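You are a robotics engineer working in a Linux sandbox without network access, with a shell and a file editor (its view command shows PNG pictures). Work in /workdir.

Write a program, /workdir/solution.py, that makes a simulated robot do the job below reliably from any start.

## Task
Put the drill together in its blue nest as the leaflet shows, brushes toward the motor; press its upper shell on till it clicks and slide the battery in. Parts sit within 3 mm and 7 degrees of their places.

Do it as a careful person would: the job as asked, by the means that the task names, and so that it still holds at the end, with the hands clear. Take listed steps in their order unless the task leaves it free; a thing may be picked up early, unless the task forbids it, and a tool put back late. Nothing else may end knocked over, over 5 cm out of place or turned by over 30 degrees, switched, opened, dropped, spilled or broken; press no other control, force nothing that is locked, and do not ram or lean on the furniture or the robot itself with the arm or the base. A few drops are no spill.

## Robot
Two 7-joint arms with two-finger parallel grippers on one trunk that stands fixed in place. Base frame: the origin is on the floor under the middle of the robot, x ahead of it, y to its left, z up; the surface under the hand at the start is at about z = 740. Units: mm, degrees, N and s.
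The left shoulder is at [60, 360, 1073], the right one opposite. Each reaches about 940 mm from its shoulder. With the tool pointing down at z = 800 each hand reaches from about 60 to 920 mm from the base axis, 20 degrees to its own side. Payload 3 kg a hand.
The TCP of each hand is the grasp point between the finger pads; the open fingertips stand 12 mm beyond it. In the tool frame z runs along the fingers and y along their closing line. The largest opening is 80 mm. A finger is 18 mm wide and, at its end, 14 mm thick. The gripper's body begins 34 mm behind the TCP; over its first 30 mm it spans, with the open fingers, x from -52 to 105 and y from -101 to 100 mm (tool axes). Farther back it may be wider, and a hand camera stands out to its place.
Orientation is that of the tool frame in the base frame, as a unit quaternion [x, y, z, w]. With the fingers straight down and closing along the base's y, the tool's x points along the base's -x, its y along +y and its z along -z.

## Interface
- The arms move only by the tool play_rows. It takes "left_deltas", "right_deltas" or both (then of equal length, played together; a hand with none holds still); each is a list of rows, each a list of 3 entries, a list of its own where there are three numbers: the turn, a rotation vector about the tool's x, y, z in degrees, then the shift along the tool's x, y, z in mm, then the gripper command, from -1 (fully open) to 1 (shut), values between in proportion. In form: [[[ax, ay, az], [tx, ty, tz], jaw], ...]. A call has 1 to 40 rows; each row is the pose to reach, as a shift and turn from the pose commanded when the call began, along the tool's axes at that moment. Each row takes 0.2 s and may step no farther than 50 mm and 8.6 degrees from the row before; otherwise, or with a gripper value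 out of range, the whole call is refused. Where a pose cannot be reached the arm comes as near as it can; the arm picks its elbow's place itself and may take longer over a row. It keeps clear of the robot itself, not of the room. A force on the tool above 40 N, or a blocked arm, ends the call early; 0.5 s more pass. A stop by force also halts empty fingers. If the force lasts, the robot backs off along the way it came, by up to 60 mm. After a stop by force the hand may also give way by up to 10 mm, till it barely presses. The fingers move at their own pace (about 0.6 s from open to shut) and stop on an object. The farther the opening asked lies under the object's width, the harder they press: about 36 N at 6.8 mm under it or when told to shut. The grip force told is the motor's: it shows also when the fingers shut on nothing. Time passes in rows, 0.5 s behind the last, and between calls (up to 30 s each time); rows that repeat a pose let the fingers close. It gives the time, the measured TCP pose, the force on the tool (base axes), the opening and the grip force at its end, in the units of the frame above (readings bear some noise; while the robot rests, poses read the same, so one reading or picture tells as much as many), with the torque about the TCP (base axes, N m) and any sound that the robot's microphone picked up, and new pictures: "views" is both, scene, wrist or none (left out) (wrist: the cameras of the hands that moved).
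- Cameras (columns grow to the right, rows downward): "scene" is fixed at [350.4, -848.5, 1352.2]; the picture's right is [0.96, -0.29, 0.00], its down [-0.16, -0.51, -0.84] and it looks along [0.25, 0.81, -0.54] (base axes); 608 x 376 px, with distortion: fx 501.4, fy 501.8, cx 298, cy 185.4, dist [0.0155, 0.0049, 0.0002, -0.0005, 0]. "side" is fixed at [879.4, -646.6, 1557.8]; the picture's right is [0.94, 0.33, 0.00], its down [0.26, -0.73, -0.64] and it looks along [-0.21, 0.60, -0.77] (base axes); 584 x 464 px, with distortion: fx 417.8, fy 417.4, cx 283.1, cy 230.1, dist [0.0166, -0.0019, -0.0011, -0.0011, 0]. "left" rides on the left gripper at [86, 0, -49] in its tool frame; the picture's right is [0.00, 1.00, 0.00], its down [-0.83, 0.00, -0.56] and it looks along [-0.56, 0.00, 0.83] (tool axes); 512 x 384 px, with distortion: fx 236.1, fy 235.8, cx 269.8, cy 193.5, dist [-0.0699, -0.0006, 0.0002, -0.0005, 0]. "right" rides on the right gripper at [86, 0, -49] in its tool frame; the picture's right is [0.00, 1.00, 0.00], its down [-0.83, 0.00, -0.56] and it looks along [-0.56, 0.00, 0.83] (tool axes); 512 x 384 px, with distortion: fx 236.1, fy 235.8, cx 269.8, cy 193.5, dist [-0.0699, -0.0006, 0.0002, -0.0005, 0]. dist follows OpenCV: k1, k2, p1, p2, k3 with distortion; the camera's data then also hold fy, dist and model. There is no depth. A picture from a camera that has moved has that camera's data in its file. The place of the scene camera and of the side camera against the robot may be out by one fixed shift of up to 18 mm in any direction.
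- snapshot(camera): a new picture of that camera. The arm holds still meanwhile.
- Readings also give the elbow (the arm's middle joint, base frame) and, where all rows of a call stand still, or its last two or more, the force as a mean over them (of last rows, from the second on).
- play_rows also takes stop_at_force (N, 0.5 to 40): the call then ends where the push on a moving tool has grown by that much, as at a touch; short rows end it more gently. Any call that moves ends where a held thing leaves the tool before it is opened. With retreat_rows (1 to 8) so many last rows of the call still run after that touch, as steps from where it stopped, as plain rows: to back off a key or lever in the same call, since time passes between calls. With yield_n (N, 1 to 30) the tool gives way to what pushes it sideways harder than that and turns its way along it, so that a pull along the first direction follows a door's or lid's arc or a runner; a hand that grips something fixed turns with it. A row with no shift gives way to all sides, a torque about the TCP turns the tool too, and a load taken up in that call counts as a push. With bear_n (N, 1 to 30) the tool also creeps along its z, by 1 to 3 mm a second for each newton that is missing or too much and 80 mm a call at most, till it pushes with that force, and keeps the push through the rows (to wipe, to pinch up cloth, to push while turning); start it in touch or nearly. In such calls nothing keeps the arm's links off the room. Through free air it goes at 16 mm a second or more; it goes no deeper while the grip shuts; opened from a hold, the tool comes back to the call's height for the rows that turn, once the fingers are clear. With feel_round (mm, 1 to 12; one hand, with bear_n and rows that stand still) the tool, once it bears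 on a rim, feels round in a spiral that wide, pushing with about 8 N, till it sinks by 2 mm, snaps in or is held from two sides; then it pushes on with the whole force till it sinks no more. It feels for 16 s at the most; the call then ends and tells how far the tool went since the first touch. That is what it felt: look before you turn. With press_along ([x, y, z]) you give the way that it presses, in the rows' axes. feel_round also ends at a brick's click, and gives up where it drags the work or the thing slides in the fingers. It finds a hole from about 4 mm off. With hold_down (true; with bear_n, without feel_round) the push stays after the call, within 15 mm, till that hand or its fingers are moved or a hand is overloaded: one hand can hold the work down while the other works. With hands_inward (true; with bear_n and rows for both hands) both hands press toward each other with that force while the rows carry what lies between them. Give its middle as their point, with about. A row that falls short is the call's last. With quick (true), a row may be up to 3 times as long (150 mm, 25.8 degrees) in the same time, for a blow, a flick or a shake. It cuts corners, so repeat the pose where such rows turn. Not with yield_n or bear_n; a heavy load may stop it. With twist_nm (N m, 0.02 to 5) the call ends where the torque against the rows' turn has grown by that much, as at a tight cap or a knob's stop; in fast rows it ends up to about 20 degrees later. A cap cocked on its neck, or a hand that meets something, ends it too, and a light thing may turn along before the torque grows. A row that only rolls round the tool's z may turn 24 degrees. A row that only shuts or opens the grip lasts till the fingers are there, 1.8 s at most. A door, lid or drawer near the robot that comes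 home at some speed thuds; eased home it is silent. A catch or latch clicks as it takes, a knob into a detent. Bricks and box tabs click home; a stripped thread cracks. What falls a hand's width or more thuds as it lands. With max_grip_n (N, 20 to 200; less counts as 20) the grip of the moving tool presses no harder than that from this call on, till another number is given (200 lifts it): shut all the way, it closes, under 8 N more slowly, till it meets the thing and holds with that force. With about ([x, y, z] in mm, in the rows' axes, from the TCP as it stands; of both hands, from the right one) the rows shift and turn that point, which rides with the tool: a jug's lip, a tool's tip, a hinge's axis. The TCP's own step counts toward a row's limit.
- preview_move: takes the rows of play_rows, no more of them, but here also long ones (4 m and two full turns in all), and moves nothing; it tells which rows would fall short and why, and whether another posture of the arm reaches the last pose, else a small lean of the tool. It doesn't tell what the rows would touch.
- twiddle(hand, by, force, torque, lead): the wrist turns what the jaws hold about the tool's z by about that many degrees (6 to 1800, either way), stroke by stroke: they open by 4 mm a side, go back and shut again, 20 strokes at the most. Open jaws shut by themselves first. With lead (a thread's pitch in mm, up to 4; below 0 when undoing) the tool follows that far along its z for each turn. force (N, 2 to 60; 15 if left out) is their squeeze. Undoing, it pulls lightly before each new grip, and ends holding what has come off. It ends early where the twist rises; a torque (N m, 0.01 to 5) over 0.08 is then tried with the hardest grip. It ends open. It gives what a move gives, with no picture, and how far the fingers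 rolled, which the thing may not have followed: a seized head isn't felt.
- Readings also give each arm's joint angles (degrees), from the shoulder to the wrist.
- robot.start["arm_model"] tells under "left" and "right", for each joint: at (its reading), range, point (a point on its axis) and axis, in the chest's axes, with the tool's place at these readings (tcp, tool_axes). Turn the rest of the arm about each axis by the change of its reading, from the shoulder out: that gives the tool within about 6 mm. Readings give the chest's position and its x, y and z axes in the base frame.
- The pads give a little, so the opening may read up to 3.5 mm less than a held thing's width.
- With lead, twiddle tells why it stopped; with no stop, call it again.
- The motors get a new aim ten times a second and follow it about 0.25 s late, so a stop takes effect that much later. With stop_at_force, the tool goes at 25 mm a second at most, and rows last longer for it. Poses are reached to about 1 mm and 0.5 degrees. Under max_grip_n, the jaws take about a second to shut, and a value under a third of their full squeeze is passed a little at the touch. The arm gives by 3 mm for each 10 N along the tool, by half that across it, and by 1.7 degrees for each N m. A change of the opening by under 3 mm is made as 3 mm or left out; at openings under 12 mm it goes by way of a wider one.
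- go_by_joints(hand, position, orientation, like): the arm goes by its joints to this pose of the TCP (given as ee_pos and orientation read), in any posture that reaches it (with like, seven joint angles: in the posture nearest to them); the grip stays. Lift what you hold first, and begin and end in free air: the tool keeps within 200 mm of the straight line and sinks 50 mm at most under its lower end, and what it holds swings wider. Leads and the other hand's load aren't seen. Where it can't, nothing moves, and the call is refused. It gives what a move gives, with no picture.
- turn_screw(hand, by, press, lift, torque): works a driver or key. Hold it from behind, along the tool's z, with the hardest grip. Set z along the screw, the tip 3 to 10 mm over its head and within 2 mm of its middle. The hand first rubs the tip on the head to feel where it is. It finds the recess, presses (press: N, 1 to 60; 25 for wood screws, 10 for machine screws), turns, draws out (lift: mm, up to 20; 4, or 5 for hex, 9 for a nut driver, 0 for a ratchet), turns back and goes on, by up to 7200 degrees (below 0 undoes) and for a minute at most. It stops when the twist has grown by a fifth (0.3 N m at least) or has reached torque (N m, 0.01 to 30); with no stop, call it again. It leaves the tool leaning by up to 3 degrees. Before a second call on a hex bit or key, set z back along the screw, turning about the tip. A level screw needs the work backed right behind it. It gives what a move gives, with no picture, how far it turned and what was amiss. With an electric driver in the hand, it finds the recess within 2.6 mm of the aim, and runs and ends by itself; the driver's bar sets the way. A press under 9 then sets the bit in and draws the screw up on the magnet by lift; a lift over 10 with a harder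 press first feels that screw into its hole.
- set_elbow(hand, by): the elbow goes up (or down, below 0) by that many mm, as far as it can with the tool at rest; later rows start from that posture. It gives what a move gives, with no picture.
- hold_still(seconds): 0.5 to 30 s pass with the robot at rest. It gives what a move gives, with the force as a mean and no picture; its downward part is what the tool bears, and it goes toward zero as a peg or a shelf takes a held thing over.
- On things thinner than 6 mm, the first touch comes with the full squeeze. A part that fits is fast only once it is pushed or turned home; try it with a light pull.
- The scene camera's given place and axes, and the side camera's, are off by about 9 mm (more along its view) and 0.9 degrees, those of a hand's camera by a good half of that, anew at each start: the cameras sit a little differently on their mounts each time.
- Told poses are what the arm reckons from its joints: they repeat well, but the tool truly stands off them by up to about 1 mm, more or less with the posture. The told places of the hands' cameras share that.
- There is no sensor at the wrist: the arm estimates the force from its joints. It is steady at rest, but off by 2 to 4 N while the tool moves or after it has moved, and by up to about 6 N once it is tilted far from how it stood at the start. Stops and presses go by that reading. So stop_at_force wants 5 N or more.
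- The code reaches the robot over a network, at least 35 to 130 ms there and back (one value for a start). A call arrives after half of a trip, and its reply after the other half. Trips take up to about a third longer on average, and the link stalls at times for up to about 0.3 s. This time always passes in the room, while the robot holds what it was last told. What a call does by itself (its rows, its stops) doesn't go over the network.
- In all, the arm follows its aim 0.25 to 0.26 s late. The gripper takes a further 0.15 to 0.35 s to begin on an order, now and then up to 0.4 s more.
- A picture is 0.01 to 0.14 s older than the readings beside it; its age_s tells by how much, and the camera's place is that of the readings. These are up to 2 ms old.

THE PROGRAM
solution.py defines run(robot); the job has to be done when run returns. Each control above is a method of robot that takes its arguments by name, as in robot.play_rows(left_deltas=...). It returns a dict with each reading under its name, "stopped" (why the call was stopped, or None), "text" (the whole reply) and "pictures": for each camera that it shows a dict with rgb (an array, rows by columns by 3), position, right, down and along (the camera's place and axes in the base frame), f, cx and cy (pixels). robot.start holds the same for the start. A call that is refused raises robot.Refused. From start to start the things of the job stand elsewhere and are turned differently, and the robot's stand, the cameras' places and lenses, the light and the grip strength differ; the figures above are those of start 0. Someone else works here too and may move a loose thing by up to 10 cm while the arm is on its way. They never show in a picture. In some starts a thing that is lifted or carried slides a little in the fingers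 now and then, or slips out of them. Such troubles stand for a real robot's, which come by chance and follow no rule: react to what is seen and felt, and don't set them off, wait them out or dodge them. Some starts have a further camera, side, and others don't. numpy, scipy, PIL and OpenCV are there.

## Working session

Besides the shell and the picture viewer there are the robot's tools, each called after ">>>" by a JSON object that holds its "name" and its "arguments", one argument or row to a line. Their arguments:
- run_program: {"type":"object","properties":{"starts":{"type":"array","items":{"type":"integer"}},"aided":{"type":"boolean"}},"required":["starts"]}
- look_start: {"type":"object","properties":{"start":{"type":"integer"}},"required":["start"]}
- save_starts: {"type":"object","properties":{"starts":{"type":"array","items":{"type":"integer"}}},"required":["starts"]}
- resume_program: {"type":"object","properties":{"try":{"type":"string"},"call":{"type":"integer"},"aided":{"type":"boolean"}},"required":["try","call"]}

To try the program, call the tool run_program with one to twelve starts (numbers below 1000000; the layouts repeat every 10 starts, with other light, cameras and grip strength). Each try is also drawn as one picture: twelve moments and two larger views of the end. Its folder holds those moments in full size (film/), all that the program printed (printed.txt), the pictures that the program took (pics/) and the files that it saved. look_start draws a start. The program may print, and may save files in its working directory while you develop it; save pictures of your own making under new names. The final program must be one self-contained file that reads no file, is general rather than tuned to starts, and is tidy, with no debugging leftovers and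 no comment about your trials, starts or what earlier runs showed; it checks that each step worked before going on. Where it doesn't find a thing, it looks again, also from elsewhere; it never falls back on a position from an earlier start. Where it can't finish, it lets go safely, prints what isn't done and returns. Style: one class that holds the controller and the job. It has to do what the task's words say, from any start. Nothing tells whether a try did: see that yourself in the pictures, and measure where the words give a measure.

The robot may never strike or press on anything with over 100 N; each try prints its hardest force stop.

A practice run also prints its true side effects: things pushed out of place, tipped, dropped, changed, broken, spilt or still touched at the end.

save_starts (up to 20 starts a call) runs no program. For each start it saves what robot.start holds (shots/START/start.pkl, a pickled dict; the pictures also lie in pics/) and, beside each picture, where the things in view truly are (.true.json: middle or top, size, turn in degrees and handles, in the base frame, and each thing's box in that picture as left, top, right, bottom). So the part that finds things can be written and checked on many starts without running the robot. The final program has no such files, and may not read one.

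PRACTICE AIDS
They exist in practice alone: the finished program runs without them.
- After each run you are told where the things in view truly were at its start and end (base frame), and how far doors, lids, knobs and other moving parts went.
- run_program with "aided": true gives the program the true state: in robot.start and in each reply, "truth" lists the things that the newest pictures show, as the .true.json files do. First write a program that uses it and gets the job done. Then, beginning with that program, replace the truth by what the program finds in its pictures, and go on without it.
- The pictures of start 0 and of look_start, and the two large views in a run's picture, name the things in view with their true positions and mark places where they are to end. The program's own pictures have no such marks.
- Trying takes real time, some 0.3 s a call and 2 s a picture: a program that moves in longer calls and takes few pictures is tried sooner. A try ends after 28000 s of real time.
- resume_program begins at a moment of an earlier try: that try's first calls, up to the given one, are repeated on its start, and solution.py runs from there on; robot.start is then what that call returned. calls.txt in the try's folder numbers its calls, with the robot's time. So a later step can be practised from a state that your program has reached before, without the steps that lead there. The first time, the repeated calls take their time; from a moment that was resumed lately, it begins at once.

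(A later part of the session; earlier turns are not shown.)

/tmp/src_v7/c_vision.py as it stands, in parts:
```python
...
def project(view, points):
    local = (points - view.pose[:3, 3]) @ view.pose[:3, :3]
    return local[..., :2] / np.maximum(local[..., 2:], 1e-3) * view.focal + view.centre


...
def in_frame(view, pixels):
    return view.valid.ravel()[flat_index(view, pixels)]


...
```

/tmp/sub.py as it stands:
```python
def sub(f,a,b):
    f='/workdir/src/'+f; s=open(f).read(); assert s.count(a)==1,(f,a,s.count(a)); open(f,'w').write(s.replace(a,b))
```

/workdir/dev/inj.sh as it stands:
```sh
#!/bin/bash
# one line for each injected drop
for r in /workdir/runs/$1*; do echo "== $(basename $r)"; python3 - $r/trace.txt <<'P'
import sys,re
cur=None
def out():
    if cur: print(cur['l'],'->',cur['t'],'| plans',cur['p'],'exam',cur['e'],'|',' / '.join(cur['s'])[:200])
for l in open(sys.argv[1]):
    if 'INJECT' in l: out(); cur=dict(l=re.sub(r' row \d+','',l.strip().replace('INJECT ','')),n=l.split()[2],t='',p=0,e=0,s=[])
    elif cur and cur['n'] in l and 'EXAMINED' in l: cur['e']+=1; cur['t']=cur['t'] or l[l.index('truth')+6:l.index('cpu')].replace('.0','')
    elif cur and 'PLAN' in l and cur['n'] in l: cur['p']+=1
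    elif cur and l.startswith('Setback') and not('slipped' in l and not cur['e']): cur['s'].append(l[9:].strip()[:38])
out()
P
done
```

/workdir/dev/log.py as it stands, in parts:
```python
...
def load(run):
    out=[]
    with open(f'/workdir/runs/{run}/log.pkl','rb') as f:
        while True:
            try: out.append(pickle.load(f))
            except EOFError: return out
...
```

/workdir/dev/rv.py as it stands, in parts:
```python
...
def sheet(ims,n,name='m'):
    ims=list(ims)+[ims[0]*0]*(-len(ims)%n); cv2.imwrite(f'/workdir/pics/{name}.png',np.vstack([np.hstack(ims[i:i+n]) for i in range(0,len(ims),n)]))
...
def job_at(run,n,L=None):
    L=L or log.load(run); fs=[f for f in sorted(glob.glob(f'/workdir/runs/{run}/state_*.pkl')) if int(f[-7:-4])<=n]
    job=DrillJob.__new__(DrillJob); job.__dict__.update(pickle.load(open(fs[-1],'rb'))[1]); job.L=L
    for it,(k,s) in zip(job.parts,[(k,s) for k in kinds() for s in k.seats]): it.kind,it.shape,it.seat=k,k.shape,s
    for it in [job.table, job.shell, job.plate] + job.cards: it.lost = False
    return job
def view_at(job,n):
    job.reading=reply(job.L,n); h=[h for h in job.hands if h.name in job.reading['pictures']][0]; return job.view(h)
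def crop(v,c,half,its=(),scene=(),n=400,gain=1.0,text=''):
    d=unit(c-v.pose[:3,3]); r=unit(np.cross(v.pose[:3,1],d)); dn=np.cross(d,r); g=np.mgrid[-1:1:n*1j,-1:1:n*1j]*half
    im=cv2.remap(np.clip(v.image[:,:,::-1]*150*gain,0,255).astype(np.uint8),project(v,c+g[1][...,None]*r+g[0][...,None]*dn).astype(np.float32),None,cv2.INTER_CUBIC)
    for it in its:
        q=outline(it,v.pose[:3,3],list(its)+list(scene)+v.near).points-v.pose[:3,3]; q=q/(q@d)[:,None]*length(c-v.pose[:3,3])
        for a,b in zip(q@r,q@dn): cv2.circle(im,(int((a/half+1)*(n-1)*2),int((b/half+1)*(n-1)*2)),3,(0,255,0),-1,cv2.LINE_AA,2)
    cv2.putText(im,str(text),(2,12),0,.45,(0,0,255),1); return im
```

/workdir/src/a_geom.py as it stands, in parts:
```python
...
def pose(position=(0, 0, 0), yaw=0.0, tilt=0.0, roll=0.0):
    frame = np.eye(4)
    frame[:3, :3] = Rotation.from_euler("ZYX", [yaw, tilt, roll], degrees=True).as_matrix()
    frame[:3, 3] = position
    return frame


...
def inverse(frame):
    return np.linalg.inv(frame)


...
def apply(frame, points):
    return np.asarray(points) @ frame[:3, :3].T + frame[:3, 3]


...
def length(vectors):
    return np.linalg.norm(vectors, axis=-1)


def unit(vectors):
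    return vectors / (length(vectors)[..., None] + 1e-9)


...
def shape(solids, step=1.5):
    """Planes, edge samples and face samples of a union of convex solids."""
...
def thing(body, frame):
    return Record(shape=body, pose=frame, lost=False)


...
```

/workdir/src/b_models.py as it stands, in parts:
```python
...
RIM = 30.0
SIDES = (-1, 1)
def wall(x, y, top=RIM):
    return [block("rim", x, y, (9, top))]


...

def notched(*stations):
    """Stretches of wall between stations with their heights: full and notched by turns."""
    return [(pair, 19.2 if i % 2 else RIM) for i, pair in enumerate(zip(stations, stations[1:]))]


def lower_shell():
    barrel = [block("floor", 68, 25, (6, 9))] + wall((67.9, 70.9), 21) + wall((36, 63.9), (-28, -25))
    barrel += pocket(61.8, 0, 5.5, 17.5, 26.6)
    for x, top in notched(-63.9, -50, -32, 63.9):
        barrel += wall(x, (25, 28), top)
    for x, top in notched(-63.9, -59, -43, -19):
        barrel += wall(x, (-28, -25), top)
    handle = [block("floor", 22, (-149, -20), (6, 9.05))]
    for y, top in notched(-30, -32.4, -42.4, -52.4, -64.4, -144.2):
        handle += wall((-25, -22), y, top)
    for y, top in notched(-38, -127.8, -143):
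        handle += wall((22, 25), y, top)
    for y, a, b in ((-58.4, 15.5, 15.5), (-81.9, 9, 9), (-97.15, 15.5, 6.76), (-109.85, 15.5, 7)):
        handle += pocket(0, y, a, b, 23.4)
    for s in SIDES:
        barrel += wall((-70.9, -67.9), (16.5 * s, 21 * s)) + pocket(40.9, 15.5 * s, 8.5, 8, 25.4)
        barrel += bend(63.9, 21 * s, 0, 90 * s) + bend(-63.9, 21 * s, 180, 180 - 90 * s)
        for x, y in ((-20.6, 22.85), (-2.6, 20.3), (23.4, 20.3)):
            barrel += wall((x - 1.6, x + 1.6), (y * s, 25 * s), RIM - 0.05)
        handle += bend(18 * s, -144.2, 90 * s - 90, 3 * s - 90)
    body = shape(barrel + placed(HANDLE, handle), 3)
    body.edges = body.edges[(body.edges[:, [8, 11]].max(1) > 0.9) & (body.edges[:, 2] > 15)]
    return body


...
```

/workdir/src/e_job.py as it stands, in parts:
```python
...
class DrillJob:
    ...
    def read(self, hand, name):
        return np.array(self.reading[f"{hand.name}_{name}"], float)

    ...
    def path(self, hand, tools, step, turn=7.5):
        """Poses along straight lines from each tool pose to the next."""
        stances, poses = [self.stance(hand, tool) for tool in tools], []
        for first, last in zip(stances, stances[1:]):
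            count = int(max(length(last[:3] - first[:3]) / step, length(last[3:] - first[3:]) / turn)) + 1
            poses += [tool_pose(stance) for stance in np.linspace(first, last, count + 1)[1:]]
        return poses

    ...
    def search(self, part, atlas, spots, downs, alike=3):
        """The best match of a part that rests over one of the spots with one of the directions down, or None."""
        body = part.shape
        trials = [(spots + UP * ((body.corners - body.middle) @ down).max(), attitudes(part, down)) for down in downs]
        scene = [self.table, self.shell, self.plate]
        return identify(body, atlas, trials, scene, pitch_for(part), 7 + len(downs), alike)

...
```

```bash
cd /workdir && dev/inj.sh 041 | cut -c1-260; for s in 86 93; do echo; grep -E "INJECT|Setback|EXAMINED|PLAN" runs/041_start$s/trace.txt | head -14 | cut -c1-170; done
```

```text
== 041_start86
== 041_start87
#54 brush holder [41 -14 78] -> [([681, -25, 772], -90, 48)]  | plans 4 exam 3 | the brush holder slipped out of the fi / the right arm stopped short: stopped i
#123 brush holder [41 14 78] -> [([682, -26, 771], -90, 20), ([701, 2, 757], -90, 98)]  | plans 7 exam 1 | the fingers met something on the way t / the fingers met something on the way t / the fingers met something on the way t / the fingers met something on t
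== 041_start88
#76 brush holder [27 28 79] -> [([737, -186, 746], 9, 90), ([685, -124, 770], -90, 0)]  | plans 2 exam 3 | 
#181 dust filter [36 25 78] -> [([768, -122, 753], 90, 180)]  | plans 2 exam 2 | 
#239 reversing lever [-16 -42 79] -> [([613, -39, 753], -126, 90)]  | plans 5 exam 5 | the fingers met something on the way t
#362 work light [-51 -28 80] -> [([637, -26, 751], 96, 90)]  | plans 2 exam 2 | the speed slide stands otherwise than 
#422 speed slide [-41 28 80] -> [([735, 27, 757], -84, 0)]  | plans 1 exam 1 | 
#468 belt clip [45 -137 79] -> [([574, -117, 760], 172, 90)]  | plans 5 exam 5 | the fingers did not close on the belt  / the belt clip is not where it was.
#607 terminal block [23 -108 80] -> [([591, -106, 773], 100, 27)]  | plans 2 exam 2 | 
#694 trigger switch [2 -60 73] -> [([639, -86, 770], -80, 0)]  | plans 0 exam 1 | 
== 041_start89
#52 brush holder [25 -23 79] -> [([697, -91, 756], -103, 90)]  | plans 4 exam 3 | the fingers met something on the way t / the fingers met something on the way t / the fingers met something on the way t / the fingers did not close on the brush / there is no wa
== 041_start93
#95 dust filter [68 -18 78] -> [([699, -147, 770], -90, 0)]  | plans 0 exam 1 | 
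#133 work light [-68 -26 79] -> [([659, -14, 751], 92, 90)]  | plans 2 exam 2 | 
#218 belt clip [50 -119 80] -> [([579, -135, 770], -170, 3)]  | plans 0 exam 1 | 
#243 motor [21 -0 83] -> [([699, -106, 770], -90, 0)]  | plans 0 exam 1 | 
#287 terminal block [8 -116 80] -> [([607, -109, 767], 19, 90)]  | plans 2 exam 2 | the upper shell does not click. / the upper shell does not click.
== 041_start95
#76 brush holder [41 14 79] -> [([702, -120, 770], 90, 122), ([680, -125, 772], -90, 36)]  | plans 3 exam 3 | 
#146 dust filter [49 13 79] -> [([820, -74, 743], -82, 90)]  | plans 6 exam 7 | the dust filter is not where it was. / the dust filter is not where it was. / the fingers did not close on the dust 
#286 work light [-51 -28 79] -> [([650, -39, 751], -119, 90)]  | plans 2 exam 2 | 
#344 speed slide [-41 28 79] -> [([768, -90, 751], 108, 136)]  | plans 3 exam 3 | 
#492 terminal block [38 -98 79] -> [([597, -98, 779], -80, 73)]  | plans 2 exam 2 | 
#551 control board [21 -96 80] -> [([603, -105, 770], 100, 0)]  | plans 0 exam 1 | the capacitor is not where it was.
#614 capacitor [18 -81 79] -> [([618, -102, 769], 134, 0)]  | plans 0 exam 1 | the upper shell does not go in.

#44 PLAN brush holder left cost 32 at [922 162 771 -183 50 20] w 11 32  to [460 21 771 -161 50 0] cpu 72 t 94
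Setback: the fingers did not close on the brush holder.
#54 EXAMINED brush holder [906 148 746] up [-1.00 0.00 0.00] yaw -78 score 0.84 truth [([906.0, 147.0, 746.0], 61.0, 90)] cpu 81
Setback: there is no way to take the brush holder.
#58 EXAMINED brush holder [906 148 746] up [-1.00 0.00 -0.00] yaw -24 score 0.80 truth [([906.0, 147.0, 746.0], 61.0, 90)] cpu 96
Setback: there is no way to take the brush holder.
#62 EXAMINED brush holder [906 148 746] up [-1.00 0.00 -0.00] yaw -36 score 0.80 truth [([906.0, 147.0, 746.0], 61.0, 90)] cpu 110
Setback: there is no way to take the brush holder.
#66 EXAMINED brush holder [906 148 746] up [-1.00 0.00 -0.00] yaw -35 score 0.79 truth [([906.0, 147.0, 746.0], 61.0, 90)] cpu 125
Setback: there is no way to take the brush holder.
#70 EXAMINED brush holder [906 148 746] up [-1.00 0.00 0.00] yaw -87 score 0.81 truth [([906.0, 147.0, 746.0], 61.0, 90)] cpu 139
Setback: there is no way to take the brush holder.
#74 EXAMINED brush holder [906 148 746] up [-1.00 0.00 0.00] yaw -104 score 0.80 truth [([906.0, 147.0, 746.0], 61.0, 90)] cpu 155
Setback: there is no way to take the brush holder.

#47 PLAN brush holder right cost 1 at [481 197 766 67 -0 -0] w 12 25   cpu 79 t 132
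#67 PLAN brush holder right cost 3 at [652 132 766 167 0 -0] w 12 25   cpu 81 t 174
Setback: the brush holder stands otherwise than it seemed.
#70 PLAN brush holder right cost 3 at [652 132 766 82 0 -0] w 12 25   cpu 81 t 187
#88 PLAN dust filter right cost 1 at [438 167 768 93 0 0] w 30 43   cpu 84 t 225
#95 INJECT dust filter row 30 [68 -18 78]
Setback: the dust filter slipped out of the fingers.
#101 EXAMINED dust filter [700 -147 771] up [-0.00 0.00 1.00] yaw 90 score 0.52 truth [([699.0, -147.0, 770.0], -90.0, 0)] cpu 95
#104 PLAN reversing lever left cost 4 at [695 78 764 50 -0 -0] w 9 22   cpu 95 t 287
#126 PLAN work light left cost 13 at [771 48 764 5 -0 0] w 15 28   cpu 98 t 328
#133 INJECT work light row 10 [-68 -26 79]
Setback: the work light slipped out of the fingers.
#139 EXAMINED work light [660 -14 752] up [-0.00 -1.00 0.00] yaw 92 score 0.48 truth [([659.0, -14.0, 751.0], 92.0, 90)] cpu 110
#142 PLAN work light right cost 16 at [655 -14 763 2 -12 -0] w 21 34 battery to [456 48 803 137 78 0] cpu 111 t 381
```

```bash
cd /workdir && sed -n '/#44 PLAN/,/#54 EXAM/p' runs/041_start86/trace.txt | cut -c1-200; ls -d runs/*start6 runs/*start?6; for r in runs/*start?6 runs/*start6; do echo $r; grep -E "PLAN|Setback" $r/trace.txt 2>/dev/null | grep -B1 -A3 "\[9[0-9][0-9] " | cut -c1-150 | head -16; done; ls runs/041_start86/tile* | head -20 | tr '\n' ' '
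```

```text
#44 PLAN brush holder left cost 32 at [922 162 771 -183 50 20] w 11 32  to [460 21 771 -161 50 0] cpu 72 t 94
#45   . l [861.5 164.3 832.4] miss [-0.4 1.4 -0.5 0.0 -0.1 0.1] F [-0.5 -0.3 -1.0] gap 31.5 0.1  
#45   recognise brush holder [0.72, 0.55, 0.57, 0.52] newest 0.72
#46   . l [920.4 161.1 785.1] miss [-2.0 2.0 -0.0 -0.1 -0.1 0.3] F [0.1 -1.5 -1.1] gap 31.5 0.1  
#46   recognise brush holder [0.57, 0.4, 0.44, 0.37] newest 0.51
#47   . l [919.9 161.4 770.4] miss [-2.0 1.3 -0.3 -0.2 -0.1 -0.1] F [-0.1 -1.3 -0.6] gap 31.5 0.1 {'stop_at_force': 7} 
#47   recognise brush holder [0.55, 0.37, 0.41, 0.38] newest 0.54
#47   fit before grip support 0.00 delta [2.78 -1.07 -0.15 0.84 0.28 -0.35]
#48   . l [921.2 161.7 772.1] miss [-1.8 1.8 -0.4 -0.1 -0.1 -0.1] F [-0.4 -1.0 -0.6] gap 31.5 0.0  
#49   . l [921.4 161.9 772.2] miss [-1.6 1.6 -0.4 -0.1 -0.1 -0.1] F [0.1 -0.9 -0.7] gap 0.0 29.1  
#50   . l [921.4 161.9 772.2] miss [-1.6 1.6 -0.4 -0.1 -0.1 -0.1] F [0.2 -1.0 -0.8] gap 31.9 0.1  
Setback: the fingers did not close on the brush holder.
#51   . l [921.7 162.4 832.4] miss [-0.7 1.2 -1.0 -0.0 -0.1 0.0] F [0.7 -0.7 0.0] gap 31.9 0.0  
#52   . l [830.0 187.9 834.8] miss [-2.7 -0.0 0.2 0.3 -0.1 0.1] F [-1.8 -0.9 -1.5] gap 79.8 0.1  
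#53   . l [830.3 158.5 834.5] miss [-1.1 -1.8 0.5 0.2 0.0 0.2] F [-1.1 1.3 -0.9] gap 79.8 0.0  
#54   . l [830.5 188.1 834.6] miss [1.9 1.2 0.4 0.0 0.2 -0.1] F [-1.7 1.0 -0.8] gap 79.8 0.1  
#54 found brush holder ('[906 148 746]', -89, 0.85)
#54 EXAMINED brush holder [906 148 746] up [-1.00 0.00 0.00] yaw -78 score 0.84 truth [([906.0, 147.0, 746.0], 61.0, 90)] cpu 81
runs/008_start6
runs/020_start6
runs/021_start6
runs/024_start6
runs/030_start36
runs/032_start46
runs/038_start56
runs/041_start86
runs/030_start36
#45 PLAN brush holder left cost 34 at [923 161 772 -189 44 20] w 11 33  to [460 21 772 -167 44 0] cpu 108 t 101
#59 PLAN brush holder right cost 1 at [460 21 766 103 0 0] w 12 25   cpu 111 t 171
#78 PLAN brush holder right cost 28 at [752 -162 769 18 -0 -0] w 11 24   cpu 114 t 206
#98 PLAN dust filter left cost 1 at [667 192 768 17 -0 0] w 30 43  to [440 40 767 17 0 0] cpu 119 t 248
runs/032_start46
#45 PLAN brush holder left cost 30 at [923 161 769 -190 50 20] w 12 31  to [460 19 769 -78 50 0] cpu 118 t 98
Setback: the brush holder stands otherwise than it seemed.
#49 PLAN brush holder left cost 31 at [921 161 769 -205 44 8] w 12 30  to [459 20 769 -202 44 0] cpu 121 t 148
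#63 PLAN brush holder right cost 1 at [459 20 766 158 0 0] w 12 25   cpu 122 t 188
#83 PLAN brush holder right cost 29 at [752 -161 769 17 0 -0] w 11 24   cpu 125 t 223
Setback: the brush holder slipped out of the fingers.
runs/038_start56
#60 PLAN brush holder right cost 1 at [460 19 766 108 0 0] w 12 25   cpu 153 t 164
#79 PLAN brush holder left cost 32 at [923 160 769 -195 50 20] w 12 31  to [460 19 769 -83 50 0] cpu 158 t 200
Setback: the brush holder stands otherwise than it seemed.
#83 PLAN brush holder left cost 29 at [921 160 769 -206 44 8] w 12 30  to [459 20 769 -203 44 0] cpu 162 t 220
Setback: the left arm stopped short: None.
#98 PLAN brush holder left cost 35 at [921 160 769 -206 44 8] w 12 25  to [459 21 769 -212 44 0] cpu 165 t 263
Setback: the left arm stopped short: None.
#103 PLAN brush holder left cost 41 at [920 158 769 -207 43 8] w 12 28  to [459 21 769 -230 44 0] cpu 165 t 281
Setback: the left arm stopped short: None.
#109 PLAN brush holder left cost 55 at [922 159 769 -203 47 8] w 12 29  to [459 19 769 -152 50 0] cpu 167 t 300
#130 PLAN brush holder right cost 1 at [461 18 766 182 -0 -0] w 12 25   cpu 185 t 380
#150 PLAN dust filter left cost 1 at [667 191 767 18 -0 0] w 30 43  to [440 40 767 18 0 0] cpu 189 t 422
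#164 PLAN dust filter right cost 1 at [440 40 767 198 0 0] w 30 43   cpu 191 t 453
runs/041_start86
#44 PLAN brush holder left cost 32 at [922 162 771 -183 50 20] w 11 32  to [460 21 771 -161 50 0] cpu 72 t 94
Setback: the fingers did not close on the brush holder.
Setback: there is no way to take the brush holder.
Setback: there is no way to take the brush holder.
runs/008_start6
runs/020_start6
runs/021_start6
runs/024_start6
#44 PLAN brush holder left cost 33 at [922 162 771 -185 50 20] w 11 32 17 to [460 21 771 -163 50 0] cpu 84 t 97
#57 PLAN brush holder right cost 2 at [460 21 766 107 0 0] w 12 25 25  cpu 87 t 165
#75 PLAN brush holder right cost 26 at [752 -162 769 19 -0 -0] w 11 24 20  cpu 91 t 199
#95 PLAN dust filter left cost 1 at [667 192 767 18 -0 -0] w 30 43 36 to [440 40 766 18 0 0] cpu 96 t 241
runs/041_start86/tile_047_000.jpg runs/041_start86/tile_047_001.jpg runs/041_start86/tile_054_002.jpg runs/041_start86/tile_054_003.jpg runs/041_start86/tile_058_004.jpg runs/041_start86/tile_058_005.jpg runs/041_start86/tile_062_006.jpg runs/041_start86/tile_062_007.jpg runs/041_start86/tile_066_008.jpg runs/041_start86/tile_066_009.jpg runs/041_start86/tile_070_010.jpg runs/041_start86/tile_070_011.jpg runs/041_start86/tile_074_012.jpg runs/041_start86/tile_074_013.jpg runs/041_start86/tile_078_014.jpg runs/041_start86/tile_078_015.jpg 
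```

```bash
cd /workdir && grep -nE "seated brush|INJECT|PLAN (upper|motor|term)|JUDGE" runs/041_start93/trace.txt | cut -c1-330; python3 - <<'E'
import pickle,sys
sys.path.insert(0,'dev'); import log
L=log.load('041_start93'); last=None
for e in L:
    b=sorted((t['centre'],t['tilt']) for t in (e[3].get('truth') or []) if 'brush' in t['name'] and t['centre'][0]>700)
    if b and b!=last: print(e[0],b); last=b
E
```

```text
79:#66   fit seated brush holder support 0.62 delta [0.66 0.32 0.45 0.10 0.41 0.75]
114:#87   fit seated brush holder support 0.63 delta [0.38 0.39 0.32 0.45 -0.27 -0.98]
128:#95 INJECT dust filter row 30 [68 -18 78]
186:#133 INJECT work light row 10 [-68 -26 79]
313:#218 INJECT belt clip row 23 [50 -119 80]
323:#225 PLAN motor right cost 0 at [775 -135 767 15 -0 0] w 36 49  to [430 -63 767 15 0 0] cpu 141 t 593
338:#236 PLAN motor right cost 4 at [430 -63 767 195 0 0] w 36 49   cpu 142 t 634
351:#243 INJECT motor row 17 [21 -0 83]
391:#268 PLAN terminal block left cost 11 at [804 56 773 -139 24 -0] w 26 39  to [440 -40 773 -139 24 0] cpu 161 t 729
408:#281 PLAN terminal block right cost 0 at [440 -40 770 131 0 0] w 9 22   cpu 162 t 761
420:#287 INJECT terminal block row 11 [8 -116 80]
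429:#294 PLAN terminal block right cost 19 at [607 -109 779 109 -12 -0] w 26 39 battery to [454 45 803 154 78 -0] cpu 174 t 796
454:#312 PLAN terminal block right cost 0 at [465 41 817 64 -0 0] w 9 22   cpu 186 t 859
566:JUDGE gear un [0.1 1.0 0.0] y0 t0 | motor [0.9 0.1 0.0] y0 t0 | brush h [1.1 0.5 -0.1] y0 t0 | brush h [0.1 4.7 3.9] y0 t60 | dust fi [1.2 1.1 0.0] y0 t0 | speed s [-0.0 0.2 0.1] y0 t0 | work li [1.0 0.8 0.1] y0 t0 | reversi [-0.9 0.6 -0.9] y0 t7 | belt cl [0.5 1.3 0.1] y2 t2 | trigger [0.7 -0.4 0.0] y0 t0 | capacit [0.8 -0.
567:#380 PLAN upper shell right cost 1 at [755 -351 755 92 0 0] w 50 63   cpu 197 t 1010
573:#384   fit seated brush holder support 0.67 delta [0.32 1.56 0.41 2.15 0.28 -1.17]
574:#384   fit seated brush holder support 0.49 delta [0.74 -1.89 -2.98 -2.86 -0.89 -0.25]
580:#388   fit seated brush holder support 0.26 delta [0.45 -0.37 -0.88 -1.46 2.21 -5.57]
670:JUDGE gear un [-0.9 0.0 0.0] y0 t0 | brush h [0.1 0.5 -0.0] y0 t0 | brush h [-2.9 4.7 6.0] y2 t87 | dust fi [-0.8 0.1 0.0] y0 t9 | speed s [-1.0 0.2 0.1] y0 t0 | work li [-1.0 -0.2 0.1] y0 t2 | reversi [-0.9 -0.4 -0.9] y0 t7 | belt cl [0.5 0.2 0.1] y-2 t2 | trigger [-1.3 -0.4 0.0] y0 t0 | capacit [-0.2 -0.3 -0.4] y2 t0 | con
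78 [([713.0, -124.0, 818.0], 0)]
79 [([713.0, -124.0, 790.0], 0)]
80 [([713.0, -124.0, 787.0], 0)]
81 [([712.0, -125.0, 786.0], 0)]
82 [([713.0, -125.0, 786.0], 0)]
83 [([713.0, -125.0, 770.0], 0)]
244 [([718.0, -125.0, 774.0], 62)]
265 [([718.0, -125.0, 774.0], 61)]
322 [([719.0, -125.0, 774.0], 61)]
343 [([718.0, -125.0, 774.0], 61)]
377 [([718.0, -125.0, 774.0], 60)]
396 [([718.0, -125.0, 775.0], 69)]
398 [([718.0, -125.0, 776.0], 81)]
400 [([718.0, -125.0, 776.0], 85)]
401 [([718.0, -126.0, 776.0], 87)]
402 [([718.0, -126.0, 776.0], 86)]
403 [([718.0, -125.0, 776.0], 87)]
404 [([718.0, -125.0, 774.0], 67)]
412 [([718.0, -125.0, 776.0], 87)]
413 [([718.0, -124.0, 776.0], 87)]
415 [([718.0, -124.0, 776.0], 86)]
418 [([718.0, -124.0, 776.0], 88)]
419 [([719.0, -123.0, 777.0], 90)]
420 [([719.0, -123.0, 776.0], 85)]
421 [([719.0, -123.0, 777.0], 92)]
422 [([720.0, -123.0, 777.0], 91)]
423 [([719.0, -123.0, 776.0], 86)]
424 [([719.0, -122.0, 776.0], 87)]
425 [([719.0, -122.0, 776.0], 88)]
426 [([719.0, -122.0, 776.0], 86)]
427 [([719.0, -122.0, 777.0], 91)]
428 [([719.0, -122.0, 777.0], 89)]
429 [([719.0, -122.0, 776.0], 87)]
430 [([720.0, -122.0, 777.0], 91)]
431 [([720.0, -122.0, 777.0], 92)]
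432 [([720.0, -122.0, 776.0], 88)]
433 [([719.0, -121.0, 777.0], 89)]
435 [([719.0, -122.0, 776.0], 87)]
```

```bash
cd /workdir && cat runs/0{29,30,31,35,38,40,41}_*/trace.txt | grep "fit seated" | python3 -c "
import sys,re,collections,numpy as np
D=collections.defaultdict(list)
for l in sys.stdin:
    m=re.match(r'#\d+ +fit seated (.*) support (\S+) delta \[(.*)\]',l); D[m[1]].append(float(m[2]))
for k,v in D.items(): print('%-16s'%k,len(v),np.sort(v)[:7],np.percentile(v,[10,50]).round(2))
"; grep -n "stopped short\|force" runs/041_start87/trace.txt | grep -v stop_at_force | cut -c1-250 | head -5; grep -n -B6 -A3 "40 N\|above 40\|overload" runs/041_start89/trace.txt | cut -c1-230 | head -30
```

```text
85:Setback: the right arm stopped short: stopped in row 1 (right hand): the held thing left the tool; the commanded pose is now the measured one.
132-#105   . r [694.2 -87.6 775.0] miss [-1.4 4.6 -6.1 -0.5 -0.2 0.5] F [1.9 1.3 9.3] gap 21.8 0.1  
133-#106   . r [694.2 -87.8 774.9] miss [-2.0 6.2 -8.6 -0.7 -0.2 0.5] F [1.4 3.2 12.7] gap 22.0 1.3  
134-#107   . r [694.4 -89.0 773.3] miss [-2.6 6.7 -9.6 -0.7 -0.2 0.4] F [-2.3 3.6 16.2] gap 21.7 0.0  
135-#108   . r [694.4 -89.1 773.2] miss [-3.2 7.4 -10.9 -0.9 -0.3 0.4] F [-0.4 4.4 16.7] gap 21.7 1.0  
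136-#109   . r [694.3 -89.3 772.9] miss [-0.5 0.6 -1.1 -0.0 -0.1 0.0] F [0.4 5.2 19.0] gap 21.8 1.1  
137-#110   . r [694.4 -89.4 772.7] miss [-1.1 1.1 -2.0 -0.1 -0.2 0.0] F [1.2 6.6 20.3] gap 21.8 1.6  
138:#111   . r [695.1 -89.6 774.5] miss [-2.2 1.1 -3.6 -0.4 -0.4 -0.1] F [-0.6 0.2 2.0] gap 0.0 0.0  stopped in row 1 (right hand): the force on the tool passed its limit at 40 N (the readings are from after the stop)
139-#112   . r [694.9 -90.6 774.7] miss [-0.1 -1.0 -0.2 -0.1 -0.1 0.0] F [0.1 -2.1 3.2] gap 20.9 0.0  
140-Setback: the fingers did not close on the brush holder.
141-#113   . r [694.4 -89.6 830.3] miss [1.0 -0.2 1.5 -0.1 0.0 -0.1] F [0.4 0.9 -1.7] gap 21.1 0.1  Traceback (most recent call last):
  File "<string>", line 5, in <module>
    m=re.match(r'#\d+ +fit seated (.*) support (\S+) delta \[(.*)\]',l); D[m[1]].append(float(m[2]))
                                                                           ~^^^
TypeError: 'NoneType' object is not subscriptable
```

```bash
cd /workdir && sed -n 124,132p runs/041_start89/trace.txt | cut -c1-200; sed -n 78,86p runs/041_start87/trace.txt | cut -c1-200; cat runs/0{29,30,31,35,38,40,41}_*/trace.txt | grep "fit seated" | python3 -c "
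import sys,re,collections,numpy as np
D=collections.defaultdict(list)
for l in sys.stdin:
    m=re.search(r'fit seated (.*) support (\S+) delta \[(.*)\]',l)
    if m: D[m[1]].append(float(m[2]))
for k,v in D.items(): print('%-16s'%k,len(v),np.sort(v)[:7],np.percentile(v,[10,50]).round(2))
"
```

```text
#101   recognise battery [0.81] newest 0.77
#102   . r [751.4 -102.2 833.4] miss [0.6 2.0 -1.6 -0.1 0.1 -0.1] F [-1.3 -0.4 -0.9] gap 21.4 0.0  
#102   recognise brush holder [0.66] newest 0.66
#103   . r [694.4 -88.2 785.0] miss [-0.6 2.1 -1.1 0.0 0.1 0.0] F [0.1 -0.1 -0.2] gap 21.4 0.1  
#103   recognise brush holder [0.55] newest 0.46
#104   . r [694.3 -87.3 775.2] miss [-0.9 3.0 -3.5 -0.3 0.0 0.3] F [-0.6 -0.3 5.8] gap 21.3 0.0 {'stop_at_force': 7} 
#104   recognise brush holder [0.47] newest 0.3
#104   fit before grip support 0.00 delta [0.79 -2.84 3.99 0.17 -0.02 -0.74]
#105   . r [694.2 -87.6 775.0] miss [-1.4 4.6 -6.1 -0.5 -0.2 0.5] F [1.9 1.3 9.3] gap 21.8 0.1  
#64   fit before grip support 0.00 delta [-0.47 0.32 1.37 -0.80 0.16 -0.60]
#65   . r [680.7 -27.1 784.7] miss [0.1 0.4 0.4 0.4 -0.2 0.2] F [0.9 -2.1 -0.1] gap 24.8 0.0  
#66   . r [680.7 -27.1 785.0] miss [0.0 0.4 0.1 0.2 -0.2 -0.3] F [1.5 -2.6 0.7] gap 10.9 39.4  
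#67   . r [680.7 -26.5 799.7] miss [0.1 -0.2 0.4 0.2 -0.3 -0.3] F [1.0 -2.9 -0.4] gap 10.9 40.1  
#68   . r [451.5 0.2 767.9] miss [0.3 -0.3 0.0 0.1 -0.4 -0.1] F [-0.7 -0.3 0.9] gap 1.0 0.2  
Setback: the brush holder slipped out of the fingers.
#69   . r [451.5 0.4 771.4] miss [-31.0 -0.2 52.4 -0.0 -0.0 0.0] F [0.1 -0.5 0.3] gap 0.0 31.1  stopped in row 1 (right hand): the held thing left the tool
Setback: the right arm stopped short: stopped in row 1 (right hand): the held thing left the tool; the commanded pose is now the measured one.
#70   . r [451.0 -0.0 831.7] miss [-0.7 0.4 0.2 -0.1 -0.1 -0.0] F [3.4 0.4 -0.1] gap 0.0 31.5  
brush holder     83 [0.26 0.27 0.28 0.31 0.43 0.43 0.45] [0.46 0.62]
dust filter      37 [0.35 0.4  0.41 0.41 0.43 0.45 0.49] [0.42 0.69]
reversing lever  38 [0.44 0.48 0.48 0.51 0.51 0.51 0.51] [0.51 0.57]
work light       38 [0.45 0.47 0.49 0.5  0.5  0.51 0.52] [0.5  0.62]
speed slide      38 [0.44 0.49 0.5  0.52 0.52 0.53 0.54] [0.52 0.64]
belt clip        37 [0.44 0.45 0.46 0.46 0.47 0.48 0.5 ] [0.47 0.64]
motor            36 [0.47 0.47 0.48 0.5  0.52 0.54 0.54] [0.51 0.62]
gear unit        37 [0.39 0.42 0.44 0.46 0.46 0.46 0.46] [0.46 0.58]
terminal block   37 [0.41 0.46 0.47 0.49 0.5  0.5  0.51] [0.5  0.62]
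control board    36 [0.39 0.42 0.45 0.45 0.45 0.46 0.48] [0.45 0.56]
capacitor        33 [0.49 0.5  0.51 0.51 0.53 0.56 0.57] [0.51 0.67]
trigger switch   34 [0.31 0.31 0.36 0.37 0.38 0.39 0.44] [0.37 0.52]
upper shell      15 [0.45 0.51 0.56 0.6  0.61 0.62 0.63] [0.53 0.63]
battery          18 [0.24 0.29 0.45 0.46 0.57 0.6  0.63] [0.4  0.68]
```

```bash
cd /workdir && python3 - <<'E'
exec(open('/tmp/sub.py').read())
sub('b_models.py','''def notched(*stations):''','''def cradle(x, side, radius):
    """Half of a rib across the barrel, hollowed out for a round part."""
    arc = [(0, RIM - radius), (0.7 * radius, RIM - 0.75 * radius), (radius + 2.4, RIM - 0.05), (25, RIM - 0.05)]
    return [("rim", np.array([(x + 1.6 * s, side * y, height) for s in SIDES for y, z in pair for height in (8, z)]))
            for pair in zip(arc, arc[1:])]


def notched(*stations):''')
sub('b_models.py','''        for x, y in ((-20.6, 22.85), (-2.6, 20.3), (23.4, 20.3)):
            barrel += wall((x - 1.6, x + 1.6), (y * s, 25 * s), RIM - 0.05)
''','''        barrel += cradle(-20.6, s, 20.45) + cradle(-2.6, s, 17.9) + cradle(23.4, s, 17.9)
''')
E
cat > dev/t42.py <<'E'
exec(open('/workdir/dev/rv.py').read()); trace=lambda *a:None
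ims=[]; body=lower_shell(); print(len(body.edges),len(body.solids))
E=[]
for m,p in [x for s in SIDES for x in cradle(-20.6, s, 20.45) + cradle(-2.6, s, 17.9) + cradle(23.4, s, 17.9)]: E.append((m,p))
ribs=shape(E,1.5)
for run,n in (('041_start89',100),('041_start87',135)):
    L=log.load(run); job=job_at(run,n,L); c=apply(job.shell.pose,(0,0,15))
    has=[e[0] for e in L if e[3]['pictures'] and e[1]=='play_rows' and 44<e[0]<=n]
    V=[(k,view_at(job,k)) for k in has]
    def q(v):
        d=apply(inverse(job.shell.pose),v.pose[:3,3]); return -abs(unit(d-(0,0,15))[0])+length(d)/400+5*(not in_frame(v,project(v,c[None]))[0])
    V.sort(key=lambda kv:q(kv[1]))
    for k,v in V[:2]:
        ims.append(crop(v,c,38,n=400,gain=2.2,text=k)); ims.append(crop(v,c,38,[thing(ribs,job.shell.pose)],[job.shell],n=400,gain=2.2))
sheet(ims,4)
E
export OMP_NUM_THREADS=1 OPENBLAS_NUM_THREADS=1; python3 dev/t42.py
```

```text
826 71
```

View /workdir/pics/m.png

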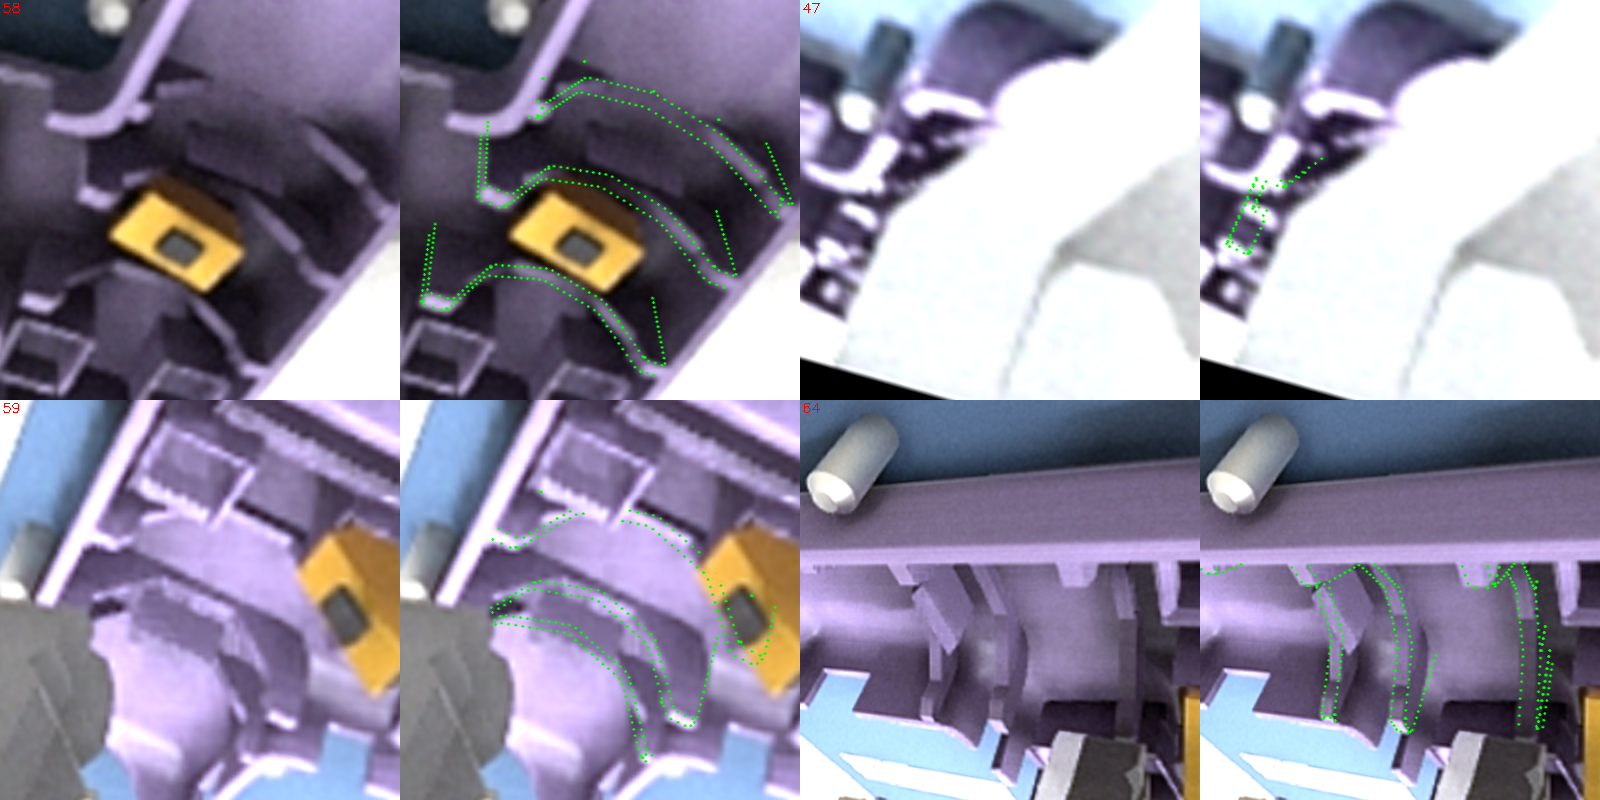

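```bash
cd /workdir && sed -i 's/^ribs=shape(E,1.5)/ribs=shape(wall((-13.8,-11.4),8,23)+wall((32.8,35.2),8,22),1.5)/; s/for k,v in V\[:2\]/for k,v in [kv for kv in V if kv[0] in ((58,57,56) if "89" in run else (59,64,58))]/' dev/t42.py && export OMP_NUM_THREADS=1 OPENBLAS_NUM_THREADS=1; python3 dev/t42.py
```

```text
826 71
```

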